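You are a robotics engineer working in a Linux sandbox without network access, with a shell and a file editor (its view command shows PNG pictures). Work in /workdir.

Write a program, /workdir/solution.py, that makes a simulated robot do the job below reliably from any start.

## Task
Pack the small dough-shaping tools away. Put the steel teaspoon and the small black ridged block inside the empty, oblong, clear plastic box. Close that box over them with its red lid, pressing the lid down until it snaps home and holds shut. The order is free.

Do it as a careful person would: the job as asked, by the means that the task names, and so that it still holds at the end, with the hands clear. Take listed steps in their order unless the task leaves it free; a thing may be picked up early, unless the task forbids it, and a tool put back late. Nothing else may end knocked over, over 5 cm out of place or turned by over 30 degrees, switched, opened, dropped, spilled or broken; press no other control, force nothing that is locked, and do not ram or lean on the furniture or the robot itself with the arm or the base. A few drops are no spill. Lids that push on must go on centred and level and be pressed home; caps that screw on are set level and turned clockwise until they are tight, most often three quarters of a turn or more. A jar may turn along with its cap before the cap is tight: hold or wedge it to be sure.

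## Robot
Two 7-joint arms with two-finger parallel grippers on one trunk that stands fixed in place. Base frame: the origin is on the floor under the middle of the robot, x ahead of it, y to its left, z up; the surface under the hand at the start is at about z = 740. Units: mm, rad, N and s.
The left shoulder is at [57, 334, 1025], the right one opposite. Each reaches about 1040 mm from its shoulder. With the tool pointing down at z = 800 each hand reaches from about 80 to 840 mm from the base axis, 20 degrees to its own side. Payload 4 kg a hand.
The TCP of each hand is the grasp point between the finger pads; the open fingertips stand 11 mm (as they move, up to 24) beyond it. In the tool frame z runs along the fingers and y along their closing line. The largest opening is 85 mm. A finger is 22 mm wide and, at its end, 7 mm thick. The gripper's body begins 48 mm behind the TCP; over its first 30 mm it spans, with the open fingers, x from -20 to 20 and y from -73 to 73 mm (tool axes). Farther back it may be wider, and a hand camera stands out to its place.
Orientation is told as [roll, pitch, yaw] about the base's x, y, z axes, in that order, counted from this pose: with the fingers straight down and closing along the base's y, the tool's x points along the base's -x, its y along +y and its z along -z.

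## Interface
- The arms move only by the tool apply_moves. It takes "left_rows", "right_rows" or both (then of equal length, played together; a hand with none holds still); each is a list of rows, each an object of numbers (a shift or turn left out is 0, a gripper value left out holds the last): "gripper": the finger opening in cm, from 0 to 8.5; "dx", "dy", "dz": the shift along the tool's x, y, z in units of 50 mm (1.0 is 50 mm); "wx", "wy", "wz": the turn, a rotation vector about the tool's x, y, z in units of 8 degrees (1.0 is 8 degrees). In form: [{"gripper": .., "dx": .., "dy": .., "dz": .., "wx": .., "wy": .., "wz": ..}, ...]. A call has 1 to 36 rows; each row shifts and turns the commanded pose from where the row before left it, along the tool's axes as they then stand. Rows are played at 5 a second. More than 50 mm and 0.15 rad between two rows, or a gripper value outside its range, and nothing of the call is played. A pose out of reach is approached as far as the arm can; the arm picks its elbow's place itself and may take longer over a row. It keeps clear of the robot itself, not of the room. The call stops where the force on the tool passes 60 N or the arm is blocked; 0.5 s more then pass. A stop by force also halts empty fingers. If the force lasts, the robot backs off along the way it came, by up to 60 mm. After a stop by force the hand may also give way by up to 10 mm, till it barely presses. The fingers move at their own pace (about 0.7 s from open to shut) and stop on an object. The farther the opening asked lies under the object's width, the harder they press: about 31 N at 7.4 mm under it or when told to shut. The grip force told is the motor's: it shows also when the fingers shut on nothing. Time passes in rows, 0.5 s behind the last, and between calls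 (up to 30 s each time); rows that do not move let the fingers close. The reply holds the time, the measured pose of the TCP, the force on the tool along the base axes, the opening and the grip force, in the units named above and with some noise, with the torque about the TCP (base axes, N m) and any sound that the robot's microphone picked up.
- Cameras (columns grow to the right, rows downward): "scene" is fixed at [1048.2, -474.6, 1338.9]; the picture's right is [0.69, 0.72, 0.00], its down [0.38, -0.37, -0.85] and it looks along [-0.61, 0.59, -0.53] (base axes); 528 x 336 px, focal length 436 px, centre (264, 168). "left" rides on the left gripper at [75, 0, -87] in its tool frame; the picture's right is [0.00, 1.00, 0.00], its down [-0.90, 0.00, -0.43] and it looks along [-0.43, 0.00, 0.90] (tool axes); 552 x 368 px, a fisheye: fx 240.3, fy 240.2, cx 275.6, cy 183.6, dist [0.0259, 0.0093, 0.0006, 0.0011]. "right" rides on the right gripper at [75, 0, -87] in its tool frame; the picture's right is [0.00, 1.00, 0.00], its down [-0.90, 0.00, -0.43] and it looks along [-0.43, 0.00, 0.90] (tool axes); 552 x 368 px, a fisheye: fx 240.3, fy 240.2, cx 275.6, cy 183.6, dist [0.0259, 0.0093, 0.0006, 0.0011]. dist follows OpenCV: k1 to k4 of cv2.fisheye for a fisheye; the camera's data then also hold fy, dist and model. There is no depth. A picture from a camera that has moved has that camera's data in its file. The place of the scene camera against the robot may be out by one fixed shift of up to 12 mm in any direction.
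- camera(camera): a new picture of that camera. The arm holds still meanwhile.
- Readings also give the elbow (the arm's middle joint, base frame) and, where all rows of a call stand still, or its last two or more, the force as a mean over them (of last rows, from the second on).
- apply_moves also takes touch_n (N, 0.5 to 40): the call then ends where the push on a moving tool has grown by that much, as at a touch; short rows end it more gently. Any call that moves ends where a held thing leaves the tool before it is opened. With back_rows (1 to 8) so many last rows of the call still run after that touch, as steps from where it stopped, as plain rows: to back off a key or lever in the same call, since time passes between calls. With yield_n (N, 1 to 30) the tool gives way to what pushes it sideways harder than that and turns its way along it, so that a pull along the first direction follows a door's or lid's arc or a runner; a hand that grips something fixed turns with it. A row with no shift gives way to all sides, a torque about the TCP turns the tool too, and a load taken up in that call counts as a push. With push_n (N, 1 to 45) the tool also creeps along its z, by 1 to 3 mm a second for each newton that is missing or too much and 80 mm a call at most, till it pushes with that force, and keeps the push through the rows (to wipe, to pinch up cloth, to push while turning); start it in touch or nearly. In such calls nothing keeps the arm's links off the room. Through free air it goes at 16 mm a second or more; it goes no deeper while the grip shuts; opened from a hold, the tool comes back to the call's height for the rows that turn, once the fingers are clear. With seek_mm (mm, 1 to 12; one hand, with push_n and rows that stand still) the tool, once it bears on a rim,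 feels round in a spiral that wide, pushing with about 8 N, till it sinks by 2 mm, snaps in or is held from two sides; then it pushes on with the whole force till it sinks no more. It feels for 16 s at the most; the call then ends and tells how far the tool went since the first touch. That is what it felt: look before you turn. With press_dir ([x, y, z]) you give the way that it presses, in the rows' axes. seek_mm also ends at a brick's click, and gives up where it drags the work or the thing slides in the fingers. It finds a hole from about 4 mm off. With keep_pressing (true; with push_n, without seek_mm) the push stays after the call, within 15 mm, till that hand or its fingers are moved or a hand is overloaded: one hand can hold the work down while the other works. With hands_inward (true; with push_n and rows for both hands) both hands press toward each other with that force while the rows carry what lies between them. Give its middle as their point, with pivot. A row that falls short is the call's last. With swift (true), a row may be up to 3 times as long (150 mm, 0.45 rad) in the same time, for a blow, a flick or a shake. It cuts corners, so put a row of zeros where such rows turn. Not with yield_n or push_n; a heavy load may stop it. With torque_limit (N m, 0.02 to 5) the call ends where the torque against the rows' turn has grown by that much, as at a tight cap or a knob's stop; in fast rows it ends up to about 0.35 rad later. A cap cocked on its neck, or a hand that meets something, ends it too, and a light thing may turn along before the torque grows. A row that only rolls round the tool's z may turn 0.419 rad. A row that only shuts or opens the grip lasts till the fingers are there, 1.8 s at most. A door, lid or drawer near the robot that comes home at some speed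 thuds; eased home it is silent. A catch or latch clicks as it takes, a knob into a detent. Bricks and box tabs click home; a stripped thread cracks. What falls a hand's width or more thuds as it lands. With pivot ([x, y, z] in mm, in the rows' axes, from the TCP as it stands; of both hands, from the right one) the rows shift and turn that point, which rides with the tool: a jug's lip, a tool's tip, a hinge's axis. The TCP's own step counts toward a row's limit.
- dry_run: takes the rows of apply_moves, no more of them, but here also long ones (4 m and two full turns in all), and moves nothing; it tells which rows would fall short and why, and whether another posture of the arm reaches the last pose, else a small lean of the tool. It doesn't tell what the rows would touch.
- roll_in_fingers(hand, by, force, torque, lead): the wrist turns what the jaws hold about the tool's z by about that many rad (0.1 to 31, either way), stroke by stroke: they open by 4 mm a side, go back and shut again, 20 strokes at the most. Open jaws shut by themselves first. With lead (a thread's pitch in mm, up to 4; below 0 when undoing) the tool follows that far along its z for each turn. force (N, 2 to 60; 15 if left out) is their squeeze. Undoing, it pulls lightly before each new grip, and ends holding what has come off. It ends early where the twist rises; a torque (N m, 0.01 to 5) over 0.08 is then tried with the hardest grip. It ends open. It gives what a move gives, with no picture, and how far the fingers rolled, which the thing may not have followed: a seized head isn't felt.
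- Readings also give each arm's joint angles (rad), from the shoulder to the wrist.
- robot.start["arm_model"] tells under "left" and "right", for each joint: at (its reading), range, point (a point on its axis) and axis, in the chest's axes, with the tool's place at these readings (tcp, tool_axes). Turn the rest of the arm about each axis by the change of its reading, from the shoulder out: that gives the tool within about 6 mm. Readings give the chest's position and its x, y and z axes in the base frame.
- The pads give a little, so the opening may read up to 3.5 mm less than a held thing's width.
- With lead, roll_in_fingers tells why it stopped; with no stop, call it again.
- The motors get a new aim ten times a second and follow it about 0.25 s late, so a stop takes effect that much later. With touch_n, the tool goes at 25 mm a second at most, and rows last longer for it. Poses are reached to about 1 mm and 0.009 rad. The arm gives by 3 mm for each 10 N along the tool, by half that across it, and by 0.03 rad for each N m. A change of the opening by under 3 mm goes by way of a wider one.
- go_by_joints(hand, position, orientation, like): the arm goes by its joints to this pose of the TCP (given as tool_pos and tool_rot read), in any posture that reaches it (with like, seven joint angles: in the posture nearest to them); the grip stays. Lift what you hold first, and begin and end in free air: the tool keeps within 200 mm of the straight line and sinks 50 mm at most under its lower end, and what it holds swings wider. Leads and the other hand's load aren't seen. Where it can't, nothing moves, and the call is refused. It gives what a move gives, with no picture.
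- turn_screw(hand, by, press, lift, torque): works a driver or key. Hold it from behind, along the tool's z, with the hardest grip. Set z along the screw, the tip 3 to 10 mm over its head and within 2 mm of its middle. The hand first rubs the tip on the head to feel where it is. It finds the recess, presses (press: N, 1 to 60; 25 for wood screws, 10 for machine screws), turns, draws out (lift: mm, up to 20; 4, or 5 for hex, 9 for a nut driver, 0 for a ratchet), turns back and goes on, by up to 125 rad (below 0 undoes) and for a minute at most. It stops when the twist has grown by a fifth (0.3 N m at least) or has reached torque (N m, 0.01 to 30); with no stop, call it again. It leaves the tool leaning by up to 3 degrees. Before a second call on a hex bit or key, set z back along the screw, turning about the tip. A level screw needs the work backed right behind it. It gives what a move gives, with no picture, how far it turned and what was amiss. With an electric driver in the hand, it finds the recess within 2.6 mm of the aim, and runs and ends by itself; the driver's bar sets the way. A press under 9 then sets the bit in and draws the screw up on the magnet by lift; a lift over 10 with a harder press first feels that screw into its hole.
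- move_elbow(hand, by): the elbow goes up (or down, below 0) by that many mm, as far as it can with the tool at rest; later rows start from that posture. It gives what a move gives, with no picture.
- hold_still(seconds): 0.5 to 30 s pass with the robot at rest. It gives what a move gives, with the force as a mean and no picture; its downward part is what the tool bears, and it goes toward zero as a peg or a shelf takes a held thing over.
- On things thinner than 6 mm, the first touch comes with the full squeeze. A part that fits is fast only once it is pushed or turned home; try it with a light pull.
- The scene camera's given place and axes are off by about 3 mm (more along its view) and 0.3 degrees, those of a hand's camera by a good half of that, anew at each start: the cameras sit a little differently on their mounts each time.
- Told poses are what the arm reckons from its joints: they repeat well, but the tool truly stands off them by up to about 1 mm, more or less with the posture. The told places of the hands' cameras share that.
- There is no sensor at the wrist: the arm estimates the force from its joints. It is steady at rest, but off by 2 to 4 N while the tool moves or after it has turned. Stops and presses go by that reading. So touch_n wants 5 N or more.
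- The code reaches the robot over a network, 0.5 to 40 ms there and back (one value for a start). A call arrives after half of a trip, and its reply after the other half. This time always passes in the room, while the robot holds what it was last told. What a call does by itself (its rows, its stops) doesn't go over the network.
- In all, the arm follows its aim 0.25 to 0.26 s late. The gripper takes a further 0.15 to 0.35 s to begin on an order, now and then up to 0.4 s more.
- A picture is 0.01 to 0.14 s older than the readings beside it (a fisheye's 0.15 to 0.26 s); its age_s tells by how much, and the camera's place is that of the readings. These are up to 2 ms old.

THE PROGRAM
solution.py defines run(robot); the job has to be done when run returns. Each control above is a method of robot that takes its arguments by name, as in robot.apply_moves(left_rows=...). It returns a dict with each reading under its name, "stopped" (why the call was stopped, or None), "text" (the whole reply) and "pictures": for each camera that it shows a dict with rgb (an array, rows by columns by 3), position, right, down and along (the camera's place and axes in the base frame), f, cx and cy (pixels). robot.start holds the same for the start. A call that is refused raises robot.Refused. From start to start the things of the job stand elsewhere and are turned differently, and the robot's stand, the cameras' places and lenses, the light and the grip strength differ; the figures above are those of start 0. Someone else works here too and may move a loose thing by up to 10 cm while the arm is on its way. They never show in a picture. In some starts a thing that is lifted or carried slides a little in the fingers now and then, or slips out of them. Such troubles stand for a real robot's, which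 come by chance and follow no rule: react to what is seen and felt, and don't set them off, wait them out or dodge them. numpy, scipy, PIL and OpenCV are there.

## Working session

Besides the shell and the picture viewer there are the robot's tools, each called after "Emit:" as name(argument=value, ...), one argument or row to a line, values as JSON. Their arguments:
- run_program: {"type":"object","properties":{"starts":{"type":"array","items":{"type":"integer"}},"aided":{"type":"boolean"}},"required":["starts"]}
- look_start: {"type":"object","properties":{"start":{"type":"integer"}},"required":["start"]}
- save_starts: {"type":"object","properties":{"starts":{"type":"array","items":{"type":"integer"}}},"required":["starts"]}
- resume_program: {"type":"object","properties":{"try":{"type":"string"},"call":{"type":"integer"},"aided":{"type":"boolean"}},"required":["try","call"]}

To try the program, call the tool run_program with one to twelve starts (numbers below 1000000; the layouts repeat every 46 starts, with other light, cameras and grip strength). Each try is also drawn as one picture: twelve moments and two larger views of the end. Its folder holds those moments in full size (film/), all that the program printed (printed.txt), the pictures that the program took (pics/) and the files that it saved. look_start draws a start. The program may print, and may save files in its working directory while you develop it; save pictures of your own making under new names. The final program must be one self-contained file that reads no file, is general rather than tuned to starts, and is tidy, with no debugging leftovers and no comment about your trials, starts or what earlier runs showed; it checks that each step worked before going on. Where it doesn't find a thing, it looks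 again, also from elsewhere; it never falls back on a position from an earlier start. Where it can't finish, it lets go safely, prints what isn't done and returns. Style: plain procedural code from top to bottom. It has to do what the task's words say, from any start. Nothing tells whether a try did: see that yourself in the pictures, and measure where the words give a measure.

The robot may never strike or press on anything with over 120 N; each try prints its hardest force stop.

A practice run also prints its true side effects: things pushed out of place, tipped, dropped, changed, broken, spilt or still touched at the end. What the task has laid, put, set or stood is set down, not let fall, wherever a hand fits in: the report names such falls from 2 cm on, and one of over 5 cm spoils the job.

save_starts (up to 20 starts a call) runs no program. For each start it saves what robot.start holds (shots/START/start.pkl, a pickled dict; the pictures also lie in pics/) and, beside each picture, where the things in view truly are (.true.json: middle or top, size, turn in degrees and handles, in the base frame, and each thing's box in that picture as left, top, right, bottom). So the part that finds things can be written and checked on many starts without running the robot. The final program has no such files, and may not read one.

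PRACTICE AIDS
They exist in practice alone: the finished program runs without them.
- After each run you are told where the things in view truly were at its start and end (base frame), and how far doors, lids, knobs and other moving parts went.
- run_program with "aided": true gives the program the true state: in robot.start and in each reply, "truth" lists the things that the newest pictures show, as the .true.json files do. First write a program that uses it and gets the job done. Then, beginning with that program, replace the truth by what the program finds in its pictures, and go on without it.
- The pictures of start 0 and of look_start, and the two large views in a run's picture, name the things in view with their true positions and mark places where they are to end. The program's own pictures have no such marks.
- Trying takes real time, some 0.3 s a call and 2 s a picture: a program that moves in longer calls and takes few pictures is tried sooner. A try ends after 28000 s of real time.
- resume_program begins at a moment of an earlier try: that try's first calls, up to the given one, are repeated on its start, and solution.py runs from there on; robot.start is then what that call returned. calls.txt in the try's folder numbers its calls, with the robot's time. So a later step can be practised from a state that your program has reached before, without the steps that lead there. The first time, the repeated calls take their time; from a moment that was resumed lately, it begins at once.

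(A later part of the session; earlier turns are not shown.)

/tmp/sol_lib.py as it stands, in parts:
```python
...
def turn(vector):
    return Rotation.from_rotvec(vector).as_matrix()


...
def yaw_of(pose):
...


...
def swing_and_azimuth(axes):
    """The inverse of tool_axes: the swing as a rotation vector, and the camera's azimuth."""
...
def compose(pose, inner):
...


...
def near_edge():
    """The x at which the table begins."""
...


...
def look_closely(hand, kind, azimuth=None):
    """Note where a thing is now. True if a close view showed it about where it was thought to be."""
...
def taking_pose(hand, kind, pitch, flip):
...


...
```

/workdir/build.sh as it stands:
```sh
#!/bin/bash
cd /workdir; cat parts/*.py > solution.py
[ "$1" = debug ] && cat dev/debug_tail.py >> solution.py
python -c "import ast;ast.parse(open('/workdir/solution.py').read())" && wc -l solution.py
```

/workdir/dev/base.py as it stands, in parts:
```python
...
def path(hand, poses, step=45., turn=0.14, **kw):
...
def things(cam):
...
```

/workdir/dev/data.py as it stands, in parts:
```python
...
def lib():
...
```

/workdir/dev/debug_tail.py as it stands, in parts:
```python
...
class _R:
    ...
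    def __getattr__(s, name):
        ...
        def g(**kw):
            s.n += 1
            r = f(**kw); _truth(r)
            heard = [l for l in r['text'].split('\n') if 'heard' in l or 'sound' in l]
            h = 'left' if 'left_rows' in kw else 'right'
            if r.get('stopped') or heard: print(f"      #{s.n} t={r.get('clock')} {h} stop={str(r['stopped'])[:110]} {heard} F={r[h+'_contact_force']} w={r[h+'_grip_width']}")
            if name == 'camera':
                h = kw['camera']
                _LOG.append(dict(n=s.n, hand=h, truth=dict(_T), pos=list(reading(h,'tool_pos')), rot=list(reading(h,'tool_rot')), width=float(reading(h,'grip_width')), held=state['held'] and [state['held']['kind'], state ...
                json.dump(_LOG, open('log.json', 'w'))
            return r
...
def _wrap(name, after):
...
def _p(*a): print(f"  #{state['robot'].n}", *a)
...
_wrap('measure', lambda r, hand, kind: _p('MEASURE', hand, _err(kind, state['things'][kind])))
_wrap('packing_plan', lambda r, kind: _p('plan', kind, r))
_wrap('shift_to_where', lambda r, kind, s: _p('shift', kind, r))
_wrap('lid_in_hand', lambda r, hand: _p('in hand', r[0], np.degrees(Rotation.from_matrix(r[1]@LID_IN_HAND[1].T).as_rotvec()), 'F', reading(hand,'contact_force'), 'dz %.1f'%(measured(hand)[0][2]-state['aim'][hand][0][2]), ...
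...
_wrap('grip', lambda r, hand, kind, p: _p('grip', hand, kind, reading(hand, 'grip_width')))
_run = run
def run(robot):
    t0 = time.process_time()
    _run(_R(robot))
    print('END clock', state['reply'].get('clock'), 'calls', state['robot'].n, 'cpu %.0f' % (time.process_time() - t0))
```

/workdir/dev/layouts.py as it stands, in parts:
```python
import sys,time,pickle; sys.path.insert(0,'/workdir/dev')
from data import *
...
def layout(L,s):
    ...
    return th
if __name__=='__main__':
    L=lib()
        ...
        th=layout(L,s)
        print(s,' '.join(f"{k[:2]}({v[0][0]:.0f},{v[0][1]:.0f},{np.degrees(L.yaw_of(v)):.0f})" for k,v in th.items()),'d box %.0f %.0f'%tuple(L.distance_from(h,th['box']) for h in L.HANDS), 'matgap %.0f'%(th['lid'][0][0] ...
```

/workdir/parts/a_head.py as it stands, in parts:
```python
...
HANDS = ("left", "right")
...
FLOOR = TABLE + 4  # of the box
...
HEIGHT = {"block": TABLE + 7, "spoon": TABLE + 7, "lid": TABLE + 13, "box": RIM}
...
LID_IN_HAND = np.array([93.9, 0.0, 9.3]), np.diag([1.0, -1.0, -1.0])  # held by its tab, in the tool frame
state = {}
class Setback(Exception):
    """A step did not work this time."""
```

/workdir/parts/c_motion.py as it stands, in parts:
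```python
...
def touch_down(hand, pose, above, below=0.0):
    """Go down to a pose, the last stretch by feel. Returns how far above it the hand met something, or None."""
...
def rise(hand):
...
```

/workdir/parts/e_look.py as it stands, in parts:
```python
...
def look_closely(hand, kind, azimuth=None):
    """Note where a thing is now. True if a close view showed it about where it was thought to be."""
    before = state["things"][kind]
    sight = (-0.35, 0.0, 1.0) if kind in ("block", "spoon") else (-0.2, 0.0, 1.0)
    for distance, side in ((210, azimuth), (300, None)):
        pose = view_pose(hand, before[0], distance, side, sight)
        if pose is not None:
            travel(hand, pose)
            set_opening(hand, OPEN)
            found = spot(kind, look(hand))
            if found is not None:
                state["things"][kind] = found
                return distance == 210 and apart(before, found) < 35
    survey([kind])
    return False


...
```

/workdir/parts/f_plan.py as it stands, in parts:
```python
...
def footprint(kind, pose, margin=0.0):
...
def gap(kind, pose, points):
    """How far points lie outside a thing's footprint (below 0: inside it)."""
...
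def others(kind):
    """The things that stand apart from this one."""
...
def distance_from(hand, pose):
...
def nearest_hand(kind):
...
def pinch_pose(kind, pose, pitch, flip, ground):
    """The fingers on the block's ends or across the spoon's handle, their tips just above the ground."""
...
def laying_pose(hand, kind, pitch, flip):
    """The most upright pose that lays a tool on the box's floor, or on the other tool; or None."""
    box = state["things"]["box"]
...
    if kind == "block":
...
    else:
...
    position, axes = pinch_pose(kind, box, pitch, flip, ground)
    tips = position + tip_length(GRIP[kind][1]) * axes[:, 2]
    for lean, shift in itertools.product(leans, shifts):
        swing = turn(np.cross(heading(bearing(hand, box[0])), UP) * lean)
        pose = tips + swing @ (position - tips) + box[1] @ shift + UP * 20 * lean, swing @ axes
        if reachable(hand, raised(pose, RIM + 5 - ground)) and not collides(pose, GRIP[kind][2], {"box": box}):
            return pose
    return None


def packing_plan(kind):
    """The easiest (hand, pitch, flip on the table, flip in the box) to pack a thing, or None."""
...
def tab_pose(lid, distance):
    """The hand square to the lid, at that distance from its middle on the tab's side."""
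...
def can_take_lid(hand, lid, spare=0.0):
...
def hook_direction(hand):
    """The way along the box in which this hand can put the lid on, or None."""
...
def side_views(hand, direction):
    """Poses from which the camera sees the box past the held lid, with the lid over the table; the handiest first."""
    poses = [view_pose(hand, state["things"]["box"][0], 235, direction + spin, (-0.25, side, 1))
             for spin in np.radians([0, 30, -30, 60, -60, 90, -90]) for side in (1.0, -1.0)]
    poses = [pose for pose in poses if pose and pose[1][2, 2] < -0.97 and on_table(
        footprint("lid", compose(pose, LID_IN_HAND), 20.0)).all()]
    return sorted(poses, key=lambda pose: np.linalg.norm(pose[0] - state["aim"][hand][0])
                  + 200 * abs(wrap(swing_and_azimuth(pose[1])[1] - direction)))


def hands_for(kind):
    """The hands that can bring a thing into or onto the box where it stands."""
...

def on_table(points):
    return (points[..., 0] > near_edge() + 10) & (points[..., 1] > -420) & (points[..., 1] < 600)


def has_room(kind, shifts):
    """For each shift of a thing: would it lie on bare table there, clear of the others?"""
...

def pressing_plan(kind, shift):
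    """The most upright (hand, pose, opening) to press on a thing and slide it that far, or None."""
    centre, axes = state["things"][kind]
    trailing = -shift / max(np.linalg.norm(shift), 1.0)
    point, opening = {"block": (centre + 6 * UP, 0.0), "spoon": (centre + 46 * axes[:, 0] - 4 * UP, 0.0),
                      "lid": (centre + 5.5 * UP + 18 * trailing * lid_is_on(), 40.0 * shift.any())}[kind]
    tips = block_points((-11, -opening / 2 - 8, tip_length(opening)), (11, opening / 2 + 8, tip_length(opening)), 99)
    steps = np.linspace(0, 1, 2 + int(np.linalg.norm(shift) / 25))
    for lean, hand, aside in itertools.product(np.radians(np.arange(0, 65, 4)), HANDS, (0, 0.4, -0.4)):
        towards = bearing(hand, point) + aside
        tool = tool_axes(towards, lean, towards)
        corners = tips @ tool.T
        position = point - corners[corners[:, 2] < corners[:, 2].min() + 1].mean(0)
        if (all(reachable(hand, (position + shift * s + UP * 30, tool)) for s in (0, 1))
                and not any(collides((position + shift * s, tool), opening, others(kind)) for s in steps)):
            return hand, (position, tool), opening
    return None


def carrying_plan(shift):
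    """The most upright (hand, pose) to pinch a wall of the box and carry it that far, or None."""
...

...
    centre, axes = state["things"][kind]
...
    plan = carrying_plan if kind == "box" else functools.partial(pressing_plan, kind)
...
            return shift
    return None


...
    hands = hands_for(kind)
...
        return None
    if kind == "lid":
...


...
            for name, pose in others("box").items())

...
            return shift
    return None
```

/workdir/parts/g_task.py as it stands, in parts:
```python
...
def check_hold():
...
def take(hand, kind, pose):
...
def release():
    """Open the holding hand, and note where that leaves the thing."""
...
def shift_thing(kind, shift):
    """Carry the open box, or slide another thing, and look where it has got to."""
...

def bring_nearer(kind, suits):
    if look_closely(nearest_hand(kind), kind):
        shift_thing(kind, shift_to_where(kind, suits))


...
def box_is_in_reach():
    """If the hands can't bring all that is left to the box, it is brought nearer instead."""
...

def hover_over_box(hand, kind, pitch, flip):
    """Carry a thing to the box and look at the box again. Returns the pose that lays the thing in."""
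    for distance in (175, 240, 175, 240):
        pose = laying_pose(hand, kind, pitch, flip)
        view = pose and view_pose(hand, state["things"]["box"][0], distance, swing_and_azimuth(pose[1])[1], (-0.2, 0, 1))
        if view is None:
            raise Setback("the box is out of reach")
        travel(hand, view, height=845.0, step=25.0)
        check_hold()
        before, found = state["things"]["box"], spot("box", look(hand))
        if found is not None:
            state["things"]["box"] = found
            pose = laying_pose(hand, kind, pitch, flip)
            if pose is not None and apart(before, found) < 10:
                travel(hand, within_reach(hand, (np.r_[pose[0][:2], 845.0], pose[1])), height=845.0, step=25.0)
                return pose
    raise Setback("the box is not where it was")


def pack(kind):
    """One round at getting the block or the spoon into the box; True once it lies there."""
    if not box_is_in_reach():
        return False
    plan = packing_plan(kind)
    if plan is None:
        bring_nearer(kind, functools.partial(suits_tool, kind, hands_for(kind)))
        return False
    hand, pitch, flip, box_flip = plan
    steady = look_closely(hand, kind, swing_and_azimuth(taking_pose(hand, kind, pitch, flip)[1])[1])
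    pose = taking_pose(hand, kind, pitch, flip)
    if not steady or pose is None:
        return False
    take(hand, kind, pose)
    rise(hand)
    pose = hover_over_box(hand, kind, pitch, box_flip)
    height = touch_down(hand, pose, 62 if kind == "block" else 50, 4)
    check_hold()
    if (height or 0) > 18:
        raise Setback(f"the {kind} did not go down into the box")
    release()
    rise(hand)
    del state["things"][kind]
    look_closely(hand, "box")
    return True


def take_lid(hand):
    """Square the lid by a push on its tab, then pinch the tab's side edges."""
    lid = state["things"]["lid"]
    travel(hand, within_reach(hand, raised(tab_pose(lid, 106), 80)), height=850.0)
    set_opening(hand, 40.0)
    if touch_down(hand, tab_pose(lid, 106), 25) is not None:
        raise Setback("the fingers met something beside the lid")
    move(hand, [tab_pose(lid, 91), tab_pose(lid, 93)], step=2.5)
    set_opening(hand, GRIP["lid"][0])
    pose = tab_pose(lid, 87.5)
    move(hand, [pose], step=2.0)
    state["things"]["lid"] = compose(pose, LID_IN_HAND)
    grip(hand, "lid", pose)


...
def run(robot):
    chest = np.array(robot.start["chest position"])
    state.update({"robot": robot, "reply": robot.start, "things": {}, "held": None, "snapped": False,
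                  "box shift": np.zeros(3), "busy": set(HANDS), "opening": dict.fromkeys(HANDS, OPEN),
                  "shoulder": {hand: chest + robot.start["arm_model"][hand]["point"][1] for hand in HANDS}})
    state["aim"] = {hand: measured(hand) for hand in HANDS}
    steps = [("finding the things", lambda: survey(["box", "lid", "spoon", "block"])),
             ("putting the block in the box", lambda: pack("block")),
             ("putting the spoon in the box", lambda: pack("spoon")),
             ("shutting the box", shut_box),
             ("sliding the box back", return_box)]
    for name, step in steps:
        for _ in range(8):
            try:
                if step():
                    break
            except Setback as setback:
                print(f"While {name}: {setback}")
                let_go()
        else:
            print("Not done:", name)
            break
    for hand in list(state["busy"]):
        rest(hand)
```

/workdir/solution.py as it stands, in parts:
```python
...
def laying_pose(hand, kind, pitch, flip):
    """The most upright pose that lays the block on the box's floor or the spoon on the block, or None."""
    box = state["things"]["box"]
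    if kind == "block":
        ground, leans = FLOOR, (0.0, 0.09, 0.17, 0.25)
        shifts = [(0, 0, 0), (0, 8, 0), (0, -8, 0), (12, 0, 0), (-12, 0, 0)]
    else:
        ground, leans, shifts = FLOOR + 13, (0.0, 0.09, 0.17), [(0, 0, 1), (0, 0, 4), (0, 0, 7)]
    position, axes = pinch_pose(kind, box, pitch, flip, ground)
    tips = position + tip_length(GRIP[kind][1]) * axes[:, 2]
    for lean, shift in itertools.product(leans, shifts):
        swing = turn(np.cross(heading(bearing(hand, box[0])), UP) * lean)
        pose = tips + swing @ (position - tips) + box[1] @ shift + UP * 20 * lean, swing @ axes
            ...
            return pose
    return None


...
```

```bash
cd /workdir && python - <<'E'
def sub(p,a,b):
    s=open(p).read(); assert a in s,(p,a); open(p,'w').write(s.replace(a,b))
def cut(p,a,b,new):
    s=open(p).read(); i=s.index(a); j=s.index(b,i) if b else len(s); open(p,'w').write(s[:i]+new+s[j:])
cut('parts/f_plan.py','def suits_box',None,'''def shortest_shift(kind, suits):
    """The shortest straight shift of a thing that a hand can make to a place that suits, or None."""
    centre, axes = state["things"][kind]
    shifts = np.array(list(itertools.product(range(-405, 151, 15), range(-450, 451, 15), [0.0])))
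    shifts = shifts[np.argsort(np.linalg.norm(shifts, axis=1))[1:]]
    plan = carrying_plan if kind == "box" else functools.partial(pressing_plan, kind)
    for shift in shifts[has_room(kind, shifts)] if plan(np.zeros(3)) else []:
        if (suits((centre + shift, axes)) and has_room(kind, np.outer(np.linspace(0, 1, 30), shift)).all()
                and plan(shift)):
            return shift
    return None


def shift_towards_box(kind):
    """How to slide a thing so that a hand that serves the box can take it, or None."""
    hands = hands_for(kind)
    if not hands:
        return None
    if kind == "lid":
        return shortest_shift(kind, lambda lid: any(can_take_lid(hand, lid, 12.0) for hand in hands))
    return shortest_shift(kind, lambda tool: min(distance_from(hand, tool) for hand in hands) < 690 and all(
        gap(name, pose, tool[0]) > 85 for name, pose in others(kind).items()))


def shift_of_box(kind):
    """How to carry the box so that it stands clear of a thing and a hand near that thing can serve it, or None."""
    def suits(hand, clearance, box):
        return distance_from(hand, box) < 705 and all(
            gap("box", box, footprint(name, pose)).min() > (clearance if name == kind else 30)
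            for name, pose in others("box").items())

    hands = sorted(HANDS, key=lambda hand: distance_from(hand, state["things"][kind]))
    for hand, clearance in itertools.product(hands, (100, 50)):
        shift = shortest_shift("box", functools.partial(suits, hand, clearance))
        if shift is not None:
            return shift
    return None
''')
cut('parts/f_plan.py','''    if kind == "block":
        ground, leans''','    position, axes = pinch_pose(kind, box','''    ground = FLOOR + (13 if state["packed"] else 3 * (kind == "spoon"))
    if kind == "block":
        leans, shifts = (0.0, 0.09, 0.17, 0.25), [(0, 0, 0), (0, 8, 0), (0, -8, 0), (12, 0, 0), (-12, 0, 0)]
    else:
        leans, shifts = (0.0, 0.09, 0.17), [(0, 0, 1), (0, 0, 4), (0, 0, 7), (0, 0, 10)]
''')
sub('parts/f_plan.py','''that lays the block on the box's floor or the spoon on the block, or None.''','''that lays a tool on the box's floor, or on the other tool; or None.''')
E
cat > dev/t_plan.py <<'E'
import sys,time,functools; sys.path.insert(0,'/workdir/dev')
from layouts import *
from multiprocessing import Pool
L=lib()
np.set_printoptions(precision=0,suppress=True)
def plan(th):
    out=[]; L.state['packed']=[]
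    def do(kind,sh):
        p=L.carrying_plan(sh) if kind=='box' else L.pressing_plan(kind,sh)
        out.append(f"<{kind} {sh[:2]} {p[0][0]} lean{np.degrees(np.arccos(min(1,-p[1][1][2,2]))):.0f}>")
        th[kind]=th[kind][0]+sh,th[kind][1]
    def together(kinds):
        for kind in kinds:
            sh=L.shift_towards_box(kind)
            if sh is not None: return do(kind,sh)
        for kind in kinds:
            sh=L.shift_of_box(kind)
            if sh is not None: return do('box',sh)
        raise L.Setback(str(kinds))
    try:
        for _ in range(10):
            left=[k for k in ('block','spoon') if k in th]
            if not left: break
            for kind in left:
                p=L.packing_plan(kind)
                if p:
                    lp=L.laying_pose(p[0],kind,p[1],p[3]); lv=L.pinch_pose(kind,th['box'],p[1],p[3],744)
                    out.append(f"{kind}:{p[0][0]} p{p[1]} l{L.Rotation.from_matrix(lv[1].T@lp[1]).magnitude():.2f}"); del th[kind]; L.state['packed'].append(kind); break
            else: together(sorted(left,key=lambda k:th[k][0][0]))
        else: out.append('FAIL')
        for _ in range(6):
            hands=L.hands_for('lid'); able=[h for h in hands if L.can_take_lid(h,th['lid'])]
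            if able:
                h=able[-1]; L.state['aim']={h:L.tab_pose(th['lid'],90)}
                out.append(f'lid:{h[0]} views {len(L.side_views(h,L.hook_direction(h)))}'); break
            together(['lid'])
        else: out.append('FAIL')
    except L.Setback as e: out.append('FAIL '+str(e))
    return out
def job(s):
    th=layout(L,s%30); t0=time.time()
    if s>=30:
        rng=np.random.default_rng(s); e=L.near_edge()
        while True:
            def put(k,x,y): th[k]=(np.array([e+rng.uniform(*x),rng.uniform(*y),L.HEIGHT[k]]),L.turn(L.UP*rng.uniform(-np.pi,np.pi)))
            put('box',(60,350),(-180,310)); put('block',(30,460),(-200,500)); put('spoon',(60,420),(-50,560))
            if all(L.gap(a,th[a],L.footprint(b,th[b])).min()>25 for a in th for b in th if a!=b) and all(L.footprint(k,th[k])[:,0].min()>e-5 for k in th) and all(min(L.distance_from(h,th[k]) for h in L.HANDS)<(900 if k=='box' else 980) for k in th): break
    d=' '.join(f"{k[:2]}({v[0][0]:.0f},{v[0][1]:.0f},{np.degrees(L.yaw_of(v)):.0f})" for k,v in th.items())
    o=' '.join(plan(th))
    return s,o+' %.1fs'%(time.time()-t0),d
if __name__=='__main__':
    with Pool(2) as P:
        R=P.map(job,range(int(sys.argv[1]),int(sys.argv[2])),1)
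    for s,o,d in R:
        if s<30: print(s,o)
        elif 'FAIL' in o or o.count('<')>4: print(s,d,'\n     ',o)
    print('fails',sum('FAIL' in o for s,o,d in R),'box moved',sum('<box' in o for s,o,d in R),'no views',sum('views 0' in o for s,o,d in R),'max t',max(float(o.split()[-1][:-1]) for s,o,d in R))
E
time python dev/t_plan.py 0 230
```

```text
0 block:l p0.0 l0.00 spoon:l p0.0 l0.00 lid:r views 5 0.2s
1 block:l p0.0 l0.00 spoon:l p0.0 l0.00 lid:r views 5 0.2s
2 block:r p0.35 l0.00 <spoon [-75.   0.] l lean8> spoon:l p0.0 l0.00 lid:r views 3 0.3s
3 <box [-150.  -45.] l lean10> <block [-210.  195.] r lean40> block:l p0.0 l0.00 <spoon [-225.   75.] l lean32> spoon:l p0.0 l0.00 lid:r views 2 1.9s
4 block:l p0.35 l0.00 spoon:l p0.0 l0.00 <lid [-120.  165.] r lean4> lid:l views 3 0.3s
5 block:l p0.17 l0.00 spoon:l p0.17 l0.00 <lid [-45.   0.] r lean8> lid:r views 2 0.2s
6 <block [-180.   45.] l lean32> block:l p0.0 l0.00 spoon:l p0.17 l0.00 lid:r views 4 0.6s
7 block:l p0.17 l0.00 spoon:l p0.0 l0.00 lid:r views 5 0.2s
8 block:l p0.0 l0.00 spoon:l p0.17 l0.00 <lid [-60.  60.] r lean0> lid:l views 8 0.2s
9 <box [-180.  -15.] r lean29> <block [-195.   90.] l lean32> block:l p0.0 l0.17 spoon:l p0.0 l0.17 <lid [-30. -30.] r lean4> lid:r views 4 1.4s
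10 <box [-195. -135.] l lean20> block:l p0.0 l0.00 spoon:l p0.0 l0.00 lid:r views 4 0.5s
11 block:l p0.35 l0.00 spoon:l p0.0 l0.17 <box [-45.  30.] r lean0> <lid [-30. -15.] r lean4> lid:r views 2 0.4s
12 block:l p0.35 l0.00 spoon:l p0.35 l0.00 <box [  0. 195.] r lean0> <lid [-45.   0.] r lean8> lid:r views 4 0.3s
13 <block [-270.  135.] l lean56> block:l p0.17 l0.09 <spoon [ -75. -390.] l lean0> spoon:r p0.0 l0.17 lid:r views 5 0.7s
14 <block [-150.  -30.] l lean24> block:l p0.0 l0.00 spoon:l p0.0 l0.00 lid:r views 3 0.7s
15 <spoon [-15.   0.] l lean0> <spoon [-15.   0.] l lean0> spoon:l p-0.17 l0.17 <block [-165.  -45.] l lean28> block:l p0.0 l0.00 <lid [-120.  120.] r lean8> lid:l views 5 1.0s
16 <block [-255. -255.] l lean32> block:l p0.0 l0.00 <spoon [-45.  60.] l lean4> spoon:l p0.0 l0.00 <lid [-105.  120.] r lean0> lid:l views 6 1.5s
17 <block [-150.  120.] l lean24> block:l p0.17 l0.09 spoon:l p0.0 l0.17 <lid [-120.  120.] r lean8> lid:l views 4 0.6s
18 block:r p0.0 l0.00 spoon:l p0.35 l0.00 lid:r views 4 0.2s
19 spoon:l p-0.17 l0.17 <block [-240.  150.] l lean48> block:l p0.0 l0.00 lid:r views 3 0.3s
20 block:l p0.0 l0.00 spoon:l p0.0 l0.00 lid:r views 3 0.2s
21 block:l p0.17 l0.00 spoon:l p0.0 l0.00 lid:r views 2 0.1s
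22 <block [-180.   90.] l lean28> block:l p0.0 l0.00 spoon:l p0.0 l0.00 <lid [-75.  60.] r lean0> lid:l views 6 0.5s
23 block:l p0.0 l0.00 spoon:l p0.35 l0.00 <lid [-75.  60.] r lean0> lid:l views 7 0.2s
24 block:l p0.17 l0.00 spoon:l p0.17 l0.00 <lid [-60.  60.] r lean0> lid:l views 6 0.2s
25 <box [-180.   45.] l lean29> block:l p0.17 l0.00 spoon:l p0.0 l0.00 <lid [-45.  30.] r lean0> lid:l views 7 0.5s
26 block:l p0.17 l0.00 spoon:l p0.0 l0.17 <box [-105. -135.] l lean0> <lid [-45.   0.] r lean8> lid:r views 4 0.3s
27 <block [-120.    0.] l lean20> block:l p0.0 l0.17 <spoon [-105.   45.] l lean24> spoon:l p0.17 l0.00 <lid [-45. -30.] r lean8> lid:r views 4 0.8s
28 block:l p0.35 l0.00 spoon:l p0.0 l0.00 <lid [-120.  165.] r lean4> lid:l views 4 0.2s
29 <box [-225.    0.] r lean20> <spoon [-15.   0.] l lean8> <spoon [-15.   0.] l lean4> <spoon [-15.   0.] l lean0> spoon:l p-0.17 l0.17 <block [-120.   60.] l lean20> block:l p0.0 l0.00 lid:r views 5 1.5s
57 bl(953,472,32) sp(830,366,-95) li(780,-220,-90) bo(801,62,-55) 
      <box [-75.  45.] l lean10> <spoon [-90.   0.] l lean12> spoon:l p-0.17 l0.17 <block [-210.  -45.] l lean36> block:l p0.0 l0.00 <box [ -45. -120.] l lean0> <lid [-45. -15.] r lean8> lid:r views 3 1.2s
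63 bl(638,62,-59) sp(706,259,-152) li(730,-170,-90) bo(877,62,-4) 
      FAIL ['block', 'spoon'] 2.6s
67 bl(861,397,169) sp(799,156,-44) li(680,-270,-90) bo(805,-71,-176) 
      <box [-135.   60.] r lean10> <spoon [-75.   0.] l lean20> <spoon [-15.   0.] l lean4> <spoon [-15.   0.] l lean0> spoon:l p-0.17 l0.17 <block [-120.    0.] l lean20> block:l p0.0 l0.00 lid:r views 6 1.5s
69 bl(926,134,114) sp(836,217,-177) li(780,-270,-90) bo(808,78,131) 
      <box [-105.  -30.] l lean10> <spoon [-90.  45.] l lean8> <spoon [-15.   0.] l lean0> <spoon [-15.   0.] l lean0> spoon:l p-0.17 l0.17 <block [-195.   75.] l lean36> block:l p0.0 l0.00 <box [-30. -45.] l lean0> <lid [-30. -15.] r lean4> lid:r views 2 2.5s
96 bl(898,310,-1) sp(859,-47,-50) li(730,-220,-90) bo(723,195,-6) 
      <spoon [-180.   90.] r lean28> <spoon [-15.   0.] l lean4> <spoon [-15.   0.] l lean0> spoon:l p-0.17 l0.09 <block [-150.   15.] l lean24> block:l p0.0 l0.00 <lid [-90.  90.] r lean0> lid:l views 6 1.4s
161 bl(878,217,161) sp(865,528,5) li(780,-270,-90) bo(888,36,-24) 
      <box [-165.   60.] l lean29> <spoon [-135.  -30.] l lean32> <spoon [-15.   0.] l lean8> <spoon [-15.   0.] l lean4> spoon:l p-0.17 l0.17 <block [-135.   30.] l lean24> block:l p0.0 l0.00 <lid [-120.  165.] r lean4> lid:l views 4 1.8s
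190 bl(828,475,54) sp(698,18,-7) li(730,-170,-90) bo(878,-72,147) 
      FAIL ['spoon', 'block'] 2.5s
207 bl(857,368,-7) sp(943,124,59) li(780,-220,-90) bo(720,62,138) 
      <block [-120.    0.] l lean16> block:l p0.0 l0.00 <spoon [-210.  105.] l lean40> spoon:l p0.17 l0.00 <box [-15.   0.] l lean0> <box [-15.   0.] l lean0> <box [ 0. 15.] l lean0> <box [ 0. 15.] l lean0> <box [ 0. 15.] l lean0> <box [ 0. 15.] l lean0> FAIL 2.2s
214 bl(998,128,118) sp(987,-38,-17) li(780,-270,-90) bo(667,26,-163) 
      <block [-270.   45.] l lean48> block:l p0.0 l0.00 <box [  0. -15.] r lean0> <box [  0. -15.] r lean0> <box [ 0. 15.] r lean0> <box [  0. -15.] r lean0> <box [ 0. 15.] r lean0> <box [  0. -15.] r lean0> <box [ 0. 15.] r lean0> <box [  0. -15.] r lean0> FAIL <lid [-30. -15.] r lean4> lid:r views 2 1.6s
fails 4 box moved 90 no views 0 max t 2.8
real	1m16.568s
user	2m24.007s
sys	0m5.644s
```

```bash
cd /workdir && python - <<'E'
def sub(p,a,b):
    s=open(p).read(); assert a in s,(p,a); open(p,'w').write(s.replace(a,b))
def cut(p,a,b,new):
    s=open(p).read(); i=s.index(a); j=s.index(b,i) if b else len(s); open(p,'w').write(s[:i]+new+s[j:])
sub('parts/f_plan.py','''    ground = FLOOR + (13 if state["packed"] else 3 * (kind == "spoon"))
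''','''    ground = FLOOR + (13 if state["packed"] or kind == "spoon" else 0)
''')
sub('parts/f_plan.py',', (0, 0, 7), (0, 0, 10)]',', (0, 0, 7)]')
sub('parts/f_plan.py','''that lays a tool on the box's floor, or on the other tool; or None.''','''that lays a tool in the box, or None.''')
cut('parts/f_plan.py','def on_table','def pressing_plan','''def on_table(points, overhang=0.0):
    return (points[..., 0] > near_edge() - overhang) & (points[..., 1] > -420) & (points[..., 1] < 600)


def has_room(kind, shifts):
    """For each shift of a thing: would it lie on bare table there, clear of the others?"""
    edge = footprint(kind, state["things"][kind], 6.0)
    points = edge + shifts[..., None, :]
    overhang = -15.0 if kind in TOOLS else 12.0
    room = on_table(points, overhang).sum(-1) >= on_table(edge, overhang).sum()
    for name, pose in others(kind).items():
        room &= gap(name, pose, points).min(-1) > min(8.0, gap(name, pose, edge).min() - 0.5)
    chart = state["chart"]
    cells = np.moveaxis((points[..., :2] - chart["corner"]) / chart["cell"], -1, 0)
    taken = on_table(points, -10.0) & (ndimage.map_coordinates(chart["bare"], cells, order=1) < 0.3)
    for name, pose in state["things"].items():
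        taken &= gap(name, pose, points) > 25
    return room & (taken.sum(-1) <= 2)


''')
sub('parts/f_plan.py','footprint("lid", compose(pose, LID_IN_HAND), 20.0)).all()]','footprint("lid", compose(pose, LID_IN_HAND), 30.0)).all()]')
sub('parts/a_head.py','UP = np','TOOLS = ("block", "spoon")\nUP = np')
sub('parts/e_look.py','kind in ("block", "spoon")','kind in TOOLS')
cut('parts/f_plan.py','def shortest_shift',None,'''def shortest_shift(kind, suits, detour):
    """The shortest straight shift of a thing to a place that suits, or None.

    With `detour` it may instead be the first leg of a way round what lies between.
    """
    centre, axes = state["things"][kind]
    plan = carrying_plan if kind == "box" else functools.partial(pressing_plan, kind)
    if suits((centre, axes)) or not plan(np.zeros(3)):
        return None
    shifts = np.stack(np.meshgrid(np.arange(-405, 151, 15), np.arange(-450, 451, 15), 0.0, indexing="ij"), -1)[:, :, 0]
    lengths = np.linalg.norm(shifts, axis=-1)
    room = has_room(kind, shifts)
    way_left = np.full(room.shape, np.inf)
    way_left[room] = [0.0 if suits((centre + shift, axes)) else np.inf for shift in shifts[room]]
    for _ in range(80 * detour):
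        way_left = np.where(room, np.minimum(way_left, ndimage.minimum_filter(way_left, 3) + 1), np.inf)
    nearer = way_left < way_left[lengths == 0]
    for shift in shifts[nearer][np.argsort((40 * way_left + lengths)[nearer])]:
        if has_room(kind, np.outer(np.linspace(0, 1, 30), shift)).all() and plan(shift):
            return shift
    return None


def suits_taking(kind, hands, pose):
    """Could one of these hands take the thing if it lay there?"""
    if kind == "lid":
        return any(can_take_lid(hand, pose, 10.0) for hand in hands)
    return (any(distance_from(hand, pose) < 690 for hand in hands)
            and all(gap(name, place, pose[0]) > 85 for name, place in others(kind).items()))


def suits_box(kind, hand, distance, clearance, box):
    """Would the box stand that near to the hand there, and that clear of the thing?"""
    return distance_from(hand, box) < distance and all(
        gap("box", box, footprint(name, pose)).min() > (clearance if name == kind else 30)
        for name, pose in others("box").items())


def rearranging_plan(kinds):
    """The (thing, shift) that best brings one of these things and the box into one hand's reach."""
    wishes = [(kind, functools.partial(suits_taking, kind, hands_for(kind))) for kind in kinds]
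    for (distance, clearance), kind in itertools.product(((705, 100), (705, 50), (735, 30)), kinds):
        wishes.append(("box", functools.partial(suits_box, kind, nearest_hand(kind), distance, clearance)))
    for hand, kind in itertools.product(HANDS, kinds):
        if not hands_for(kind):
            wishes.append(("box", functools.partial(suits_box, kind, hand, 705, 30)))
    for detour, (kind, suits) in itertools.product((False, True), wishes):
        shift = shortest_shift(kind, suits, detour)
        if shift is not None:
            return kind, shift
    raise Setback("no hand can bring the " + " or the ".join(kinds) + " to the box")
''')
s=open('dev/t_plan.py').read()
i=s.index('    def together'); j=s.index('    try:')
s=s[:i]+"    def together(kinds): do(*L.rearranging_plan(kinds))\n"+s[j:]
s=s.replace("o.count('<')>4","o.count('<')>5").replace("if s<30: print(s,o)","if s<30 and '<' in o: print(s,o)")
open('dev/t_plan.py','w').write(s)
E
time python dev/t_plan.py 0 330
```

```text
2 block:r p0.35 l0.00 <spoon [-75.   0.] l lean8> spoon:l p0.0 l0.00 lid:r views 3 0.3s
3 <spoon [-225.  150.] l lean36> spoon:l p0.35 l0.00 <box [-150.  -45.] l lean10> <block [-210.  195.] r lean40> block:l p0.0 l0.00 lid:r views 2 2.5s
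4 block:l p0.35 l0.00 spoon:l p0.0 l0.00 <lid [-150.  120.] r lean4> lid:l views 3 0.3s
5 block:l p0.17 l0.00 spoon:l p0.17 l0.00 <lid [-45.   0.] r lean8> lid:r views 2 0.3s
6 spoon:l p0.17 l0.00 <block [-180.   45.] l lean32> block:l p0.0 l0.00 lid:r views 4 0.4s
8 block:l p0.0 l0.00 spoon:l p0.17 l0.00 <lid [-60.  60.] r lean0> lid:l views 8 0.4s
9 <box [-210.   60.] r lean29> spoon:l p0.0 l0.00 <block [-195.    0.] l lean32> block:l p0.0 l0.00 <lid [-30.   0.] r lean4> lid:r views 3 1.4s
10 <box [-195. -135.] l lean20> block:l p0.0 l0.00 spoon:l p0.0 l0.00 lid:r views 4 0.8s
11 block:l p0.35 l0.00 spoon:l p0.0 l0.17 <box [-45.  30.] r lean0> <lid [-30.   0.] r lean4> lid:r views 2 0.5s
12 block:l p0.35 l0.00 spoon:l p0.35 l0.00 <box [-30. 180.] r lean0> <lid [-45.   0.] r lean8> lid:r views 2 0.4s
13 <spoon [ -75. -390.] l lean0> spoon:r p0.0 l0.17 <block [-270.  135.] l lean56> block:l p0.17 l0.00 lid:r views 5 0.8s
14 spoon:l p0.0 l0.00 <block [-150.  -30.] l lean24> block:l p0.0 l0.00 lid:r views 3 0.5s
15 spoon:l p0.0 l0.00 <block [-165.  -45.] l lean28> block:l p0.0 l0.00 <lid [-135.   90.] r lean8> lid:l views 5 0.6s
16 <spoon [-45.  60.] l lean4> spoon:l p0.0 l0.00 <block [-165.  120.] l lean28> block:l p0.0 l0.00 <lid [-120.   90.] r lean0> lid:l views 6 1.1s
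17 spoon:l p0.0 l0.17 <block [-150.    0.] l lean24> block:l p0.17 l0.00 <lid [-135.   90.] r lean8> lid:l views 4 0.6s
19 spoon:l p0.0 l0.00 <block [-240.  150.] l lean48> block:l p0.0 l0.00 lid:r views 3 0.2s
22 spoon:l p0.0 l0.00 <block [-180.   90.] l lean28> block:l p0.0 l0.00 <lid [-90.  30.] r lean0> lid:l views 6 0.4s
23 block:l p0.0 l0.00 spoon:l p0.35 l0.00 <lid [-90.  30.] r lean0> lid:l views 7 0.4s
24 block:l p0.17 l0.00 spoon:l p0.17 l0.00 <lid [-60.  60.] r lean0> lid:l views 6 0.3s
25 <box [-180.   45.] l lean29> block:l p0.17 l0.00 spoon:l p0.0 l0.00 <lid [-30.  45.] r lean0> lid:l views 7 0.9s
26 block:l p0.17 l0.00 spoon:l p0.0 l0.17 <box [-120. -105.] l lean0> <lid [-45.   0.] r lean8> lid:r views 3 0.3s
27 <spoon [-105.   45.] l lean24> spoon:l p0.17 l0.00 <block [-120.    0.] l lean20> block:l p0.0 l0.17 <lid [-30. -45.] r lean8> lid:r views 4 0.7s
28 block:l p0.35 l0.00 spoon:l p0.0 l0.00 <lid [-150.  120.] r lean4> lid:l views 4 0.1s
29 <box [-225.    0.] r lean20> spoon:l p0.0 l0.00 <block [-120.   60.] l lean20> block:l p0.0 l0.00 lid:r views 5 0.6s
214 bl(998,128,118) sp(987,-38,-17) li(780,-270,-90) bo(667,26,-163) 
      <block [-270.   45.] l lean48> block:l p0.0 l0.00 <box [  0. -15.] r lean0> FAIL no hand can bring the spoon to the box 0.6s
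240 bl(730,326,-78) sp(832,33,161) li(680,-220,-90) bo(812,-137,-90) 
      <block [-180. -180.] l lean0> block:r p0.17 l0.09 <box [120.  45.] r lean37> <box [15. 15.] r lean37> FAIL no hand can bring the spoon to the box 20.3s
251 bl(628,37,-175) sp(862,-46,174) li(780,-270,-90) bo(780,82,-128) 
      block:l p0.17 l0.00 <box [-105.  -75.] l lean10> <box [ -15. -180.] r lean0> FAIL no hand can bring the spoon to the box 1.1s
fails 3 box moved 129 no views 0 max t 20.3
real	2m0.223s
user	3m49.940s
sys	0m8.037s
```

```bash
cd /workdir && python - <<'E'
def sub(p,a,b):
    s=open(p).read(); assert a in s,(p,a); open(p,'w').write(s.replace(a,b))
def cut(p,a,b,new):
    s=open(p).read(); i=s.index(a); j=s.index(b,i) if b else len(s); open(p,'w').write(s[:i]+new+s[j:])
G='parts/g_task.py'
cut(G,'def bring_nearer','def hover_over_box','''def rearrange(kinds):
    """Shift one of these things, or the box, so that one hand reaches both."""
    kind = rearranging_plan(kinds)[0]
    if look_closely(nearest_hand(kind), kind):
        shift_thing(*rearranging_plan(kinds))


# ---------------------------------------------------------------- the job

''')
cut(G,'def pack(','def take_lid','''def put_in(kind, hand, pitch, flip, box_flip):
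    """Take a tool from the table and lay it in the box."""
    steady = look_closely(hand, kind, swing_and_azimuth(taking_pose(hand, kind, pitch, flip)[1])[1])
    pose = taking_pose(hand, kind, pitch, flip)
    if not steady or pose is None:
        return
    take(hand, kind, pose)
    rise(hand)
    pose = hover_over_box(hand, kind, pitch, box_flip)
    height = touch_down(hand, pose, 825 - pose[0][2], 4)
    check_hold()
    if (height or 0) > 18:
        raise Setback(f"the {kind} did not go down into the box")
    release()
    rise(hand)
    del state["things"][kind]
    state["packed"].append(kind)
    look_closely(hand, "box")


def pack_tools():
    """One round at getting the tools into the box; True once both lie there."""
    left = [kind for kind in TOOLS if kind not in state["packed"]]
    for kind in left:
        plan = packing_plan(kind)
        if plan is not None:
            put_in(kind, *plan)
            return False
    if left:
        rearrange(sorted(left, key=lambda kind: state["things"][kind][0][0]))
    return not left


''')
sub(G,'''    if not box_is_in_reach():
        return
    hands = hands_for("lid")
    able = [hand for hand in hands if can_take_lid(hand, things["lid"])]
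    if not able:
        bring_nearer("lid", functools.partial(suits_lid, hands))
''','''    able = [hand for hand in hands_for("lid") if can_take_lid(hand, things["lid"])]
    if not able:
        rearrange(["lid"])
''')
sub(G,'''             ("putting the block in the box", lambda: pack("block")),
             ("putting the spoon in the box", lambda: pack("spoon")),
''','''             ("putting the spoon and the block in the box", pack_tools),
''')
sub(G,'range(8)','range(16)')
sub(G,'"held": None, "snapped"','"packed": [], "held": None, "snapped"')
sub('dev/debug_tail.py',"_wrap('shift_to_where', lambda r, kind, s: _p('shift', kind, r))","_wrap('rearranging_plan', lambda r, kinds: _p('rearrange', kinds, r))")
sub('dev/debug_tail.py',"_wrap('packing_plan', lambda r, kind: _p('plan', kind, r))","_wrap('packing_plan', lambda r, kind: r and _p('plan', kind, r))")
sub('dev/debug_tail.py',"stop={str(r['stopped'])[:110]}","stop={str(r['stopped']).replace('the force on the tool changed by as much as was asked','TOUCH').split(';')[0][11:90]}")
sub('dev/debug_tail.py',"    print('END clock'","    _flush()\n    print('END clock'")
sub('dev/debug_tail.py',"_run = run","""import builtins
_OUT = []
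def print(*a):
    line = ' '.join(str(x) for x in a); _OUT.append(line); open('trace.txt', 'a').write(line + '\\n')
    if not line.startswith('  ') or 'left the tool' in line or 'thud' in line: builtins.print(line.strip()[:200])
def _flush(): pass
_run = run""")
E
./build.sh debug
```

```text
1165 solution.py
```

Emit:
run_program(
  starts=[3,9,12,25],
  aided=true,
)

```text
start 3: the program ran to its end; ended at 503 s after 236 calls; force stops 0; side effects: none; picture: runs/022_start3/film.png
truly, at the start (base frame, mm): teaspoon middle [965.0, 156.0, 747.0], turned 156.0 degrees; food box top [803.0, 85.0, 744.0], turned -66.0 degrees; small ridged block middle [929.0, -10.0, 746.0], turned -98.0 degrees; food box middle [803.0, 85.0, 770.0], turned -66.0 degrees; lid middle [730.0, -170.0, 753.0], turned -90.0 degrees
truly, at the end (base frame, mm): teaspoon middle [730.0, 112.0, 751.0], turned 114.0 degrees; food box top [731.0, 113.0, 744.0], turned -66.0 degrees; small ridged block middle [748.0, 112.0, 756.0], turned -75.0 degrees; food box middle [731.0, 113.0, 770.0], turned -66.0 degrees; lid middle [657.0, -128.0, 753.0], turned -90.0 degrees
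While shutting the box: the lid is not where it was
While shutting the box: the lid is not where it was
While shutting the box: the lid is not where it was
While shutting the box: the lid is not where it was
While shutting the box: the lid is not where it was
While shutting the box: the lid is not where it was
While shutting the box: the lid is not where it was
While shutting the box: the lid is not where it was
While shutting the box: the lid is not where it was
While shutting the box: the lid is not where it was
While shutting the box: the lid is not where it was
While shutting the box: the lid is not where it was
While shutting the box: the lid is not where it was
While shutting the box: the lid is not where it was
While shutting the box: the lid is not where it was
Not done: shutting the box
END clock 502.6 calls 236 cpu 54

start 9: the program ran to its end; ended at 78 s after 28 calls; force stops 0; side effects: none; picture: runs/022_start9/film.png
truly, at the start (base frame, mm): teaspoon middle [747.0, 172.0, 747.0], turned 57.0 degrees; food box top [891.0, -56.0, 744.0], turned 41.0 degrees; small ridged block middle [936.0, 228.0, 746.0], turned 147.0 degrees; food box middle [891.0, -56.0, 770.0], turned 41.0 degrees
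truly, at the end (base frame, mm): teaspoon middle [747.0, 172.0, 747.0], turned 57.0 degrees; food box top [966.0, -29.0, 744.0], turned 40.0 degrees; small ridged block middle [936.0, 228.0, 746.0], turned 147.0 degrees; food box middle [966.0, -29.0, 770.0], turned 40.0 degrees; lid middle [780.0, -270.0, 753.0], turned -90.0 degrees
While putting the spoon and the block in the box: the box is not in the grip, which reads 0.0 mm
While putting the spoon and the block in the box: no hand can bring the spoon or the block to the box
While putting the spoon and the block in the box: no hand can bring the spoon or the block to the box
While putting the spoon and the block in the box: no hand can bring the spoon or the block to the box
While putting the spoon and the block in the box: no hand can bring the spoon or the block to the box
While putting the spoon and the block in the box: no hand can bring the spoon or the block to the box
While putting the spoon and the block in the box: no hand can bring the spoon or the block to the box
While putting the spoon and the block in the box: no hand can bring the spoon or the block to the box
While putting the spoon and the block in the box: no hand can bring the spoon or the block to the box
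While putting the spoon and the block in the box: no hand can bring the spoon or the block to the box
While putting the spoon and the block in the box: no hand can bring the spoon or the block to the box
While putting the spoon and the block in the box: no hand can bring the spoon or the block to the box
While putting the spoon and the block in the box: no hand can bring the spoon or the block to the box
While putting the spoon and the block in the box: no hand can bring the spoon or the block to the box
While putting the spoon and the block in the box: no hand can bring the spoon or the block to the box
Not done: putting the spoon and the block in the box
END clock 77.8 calls 28 cpu 32

start 12: the program ran to its end; ended at 236 s after 130 calls; force stops 0; side effects: none; picture: runs/022_start12/film.png
truly, at the start (base frame, mm): teaspoon middle [795.0, 267.0, 747.0], turned 51.0 degrees; food box top [655.0, -173.0, 744.0], turned -88.0 degrees; small ridged block middle [726.0, 143.0, 746.0], turned 67.0 degrees; food box middle [655.0, -173.0, 770.0], turned -88.0 degrees; lid middle [780.0, -220.0, 753.0], turned -90.0 degrees
truly, at the end (base frame, mm): food box top [658.0, -156.0, 744.0], turned -87.0 degrees; food box middle [658.0, -156.0, 770.0], turned -87.0 degrees; lid middle [658.0, -156.0, 799.0], turned 93.0 degrees
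END clock 236.4 calls 130 cpu 23

start 25: the program ran to its end; ended at 431 s after 206 calls; force stops 0; side effects: none; picture: runs/022_start25/film.png
truly, at the start (base frame, mm): teaspoon middle [679.0, 318.0, 747.0], turned -65.0 degrees; food box top [899.0, 42.0, 744.0], turned -9.0 degrees; small ridged block middle [789.0, 342.0, 746.0], turned 123.0 degrees; food box middle [899.0, 42.0, 770.0], turned -9.0 degrees; lid middle [680.0, -170.0, 753.0], turned -90.0 degrees
truly, at the end (base frame, mm): teaspoon middle [721.0, 104.0, 760.0], turned -12.0 degrees; food box top [720.0, 102.0, 744.0], turned -9.0 degrees; small ridged block middle [723.0, 101.0, 750.0], turned -8.0 degrees; food box middle [720.0, 102.0, 770.0], turned -9.0 degrees; lid middle [636.0, -148.0, 753.0], turned -90.0 degrees
While shutting the box: the lid is not where it was
While shutting the box: the lid is not where it was
While shutting the box: the lid is not where it was
While shutting the box: the lid is not where it was
While shutting the box: the lid is not where it was
While shutting the box: the lid is not where it was
While shutting the box: the lid is not where it was
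While shutting the box: the lid is not where it was
While shutting the box: the lid is not where it was
While shutting the box: the lid is not where it was
While shutting the box: the lid is not where it was
While shutting the box: the lid is not where it was
While shutting the box: the lid is not where it was
While shutting the box: the lid is not where it was
While shutting the box: the lid is not where it was
Not done: shutting the box
END clock 431.3 calls 206 cpu 53
```

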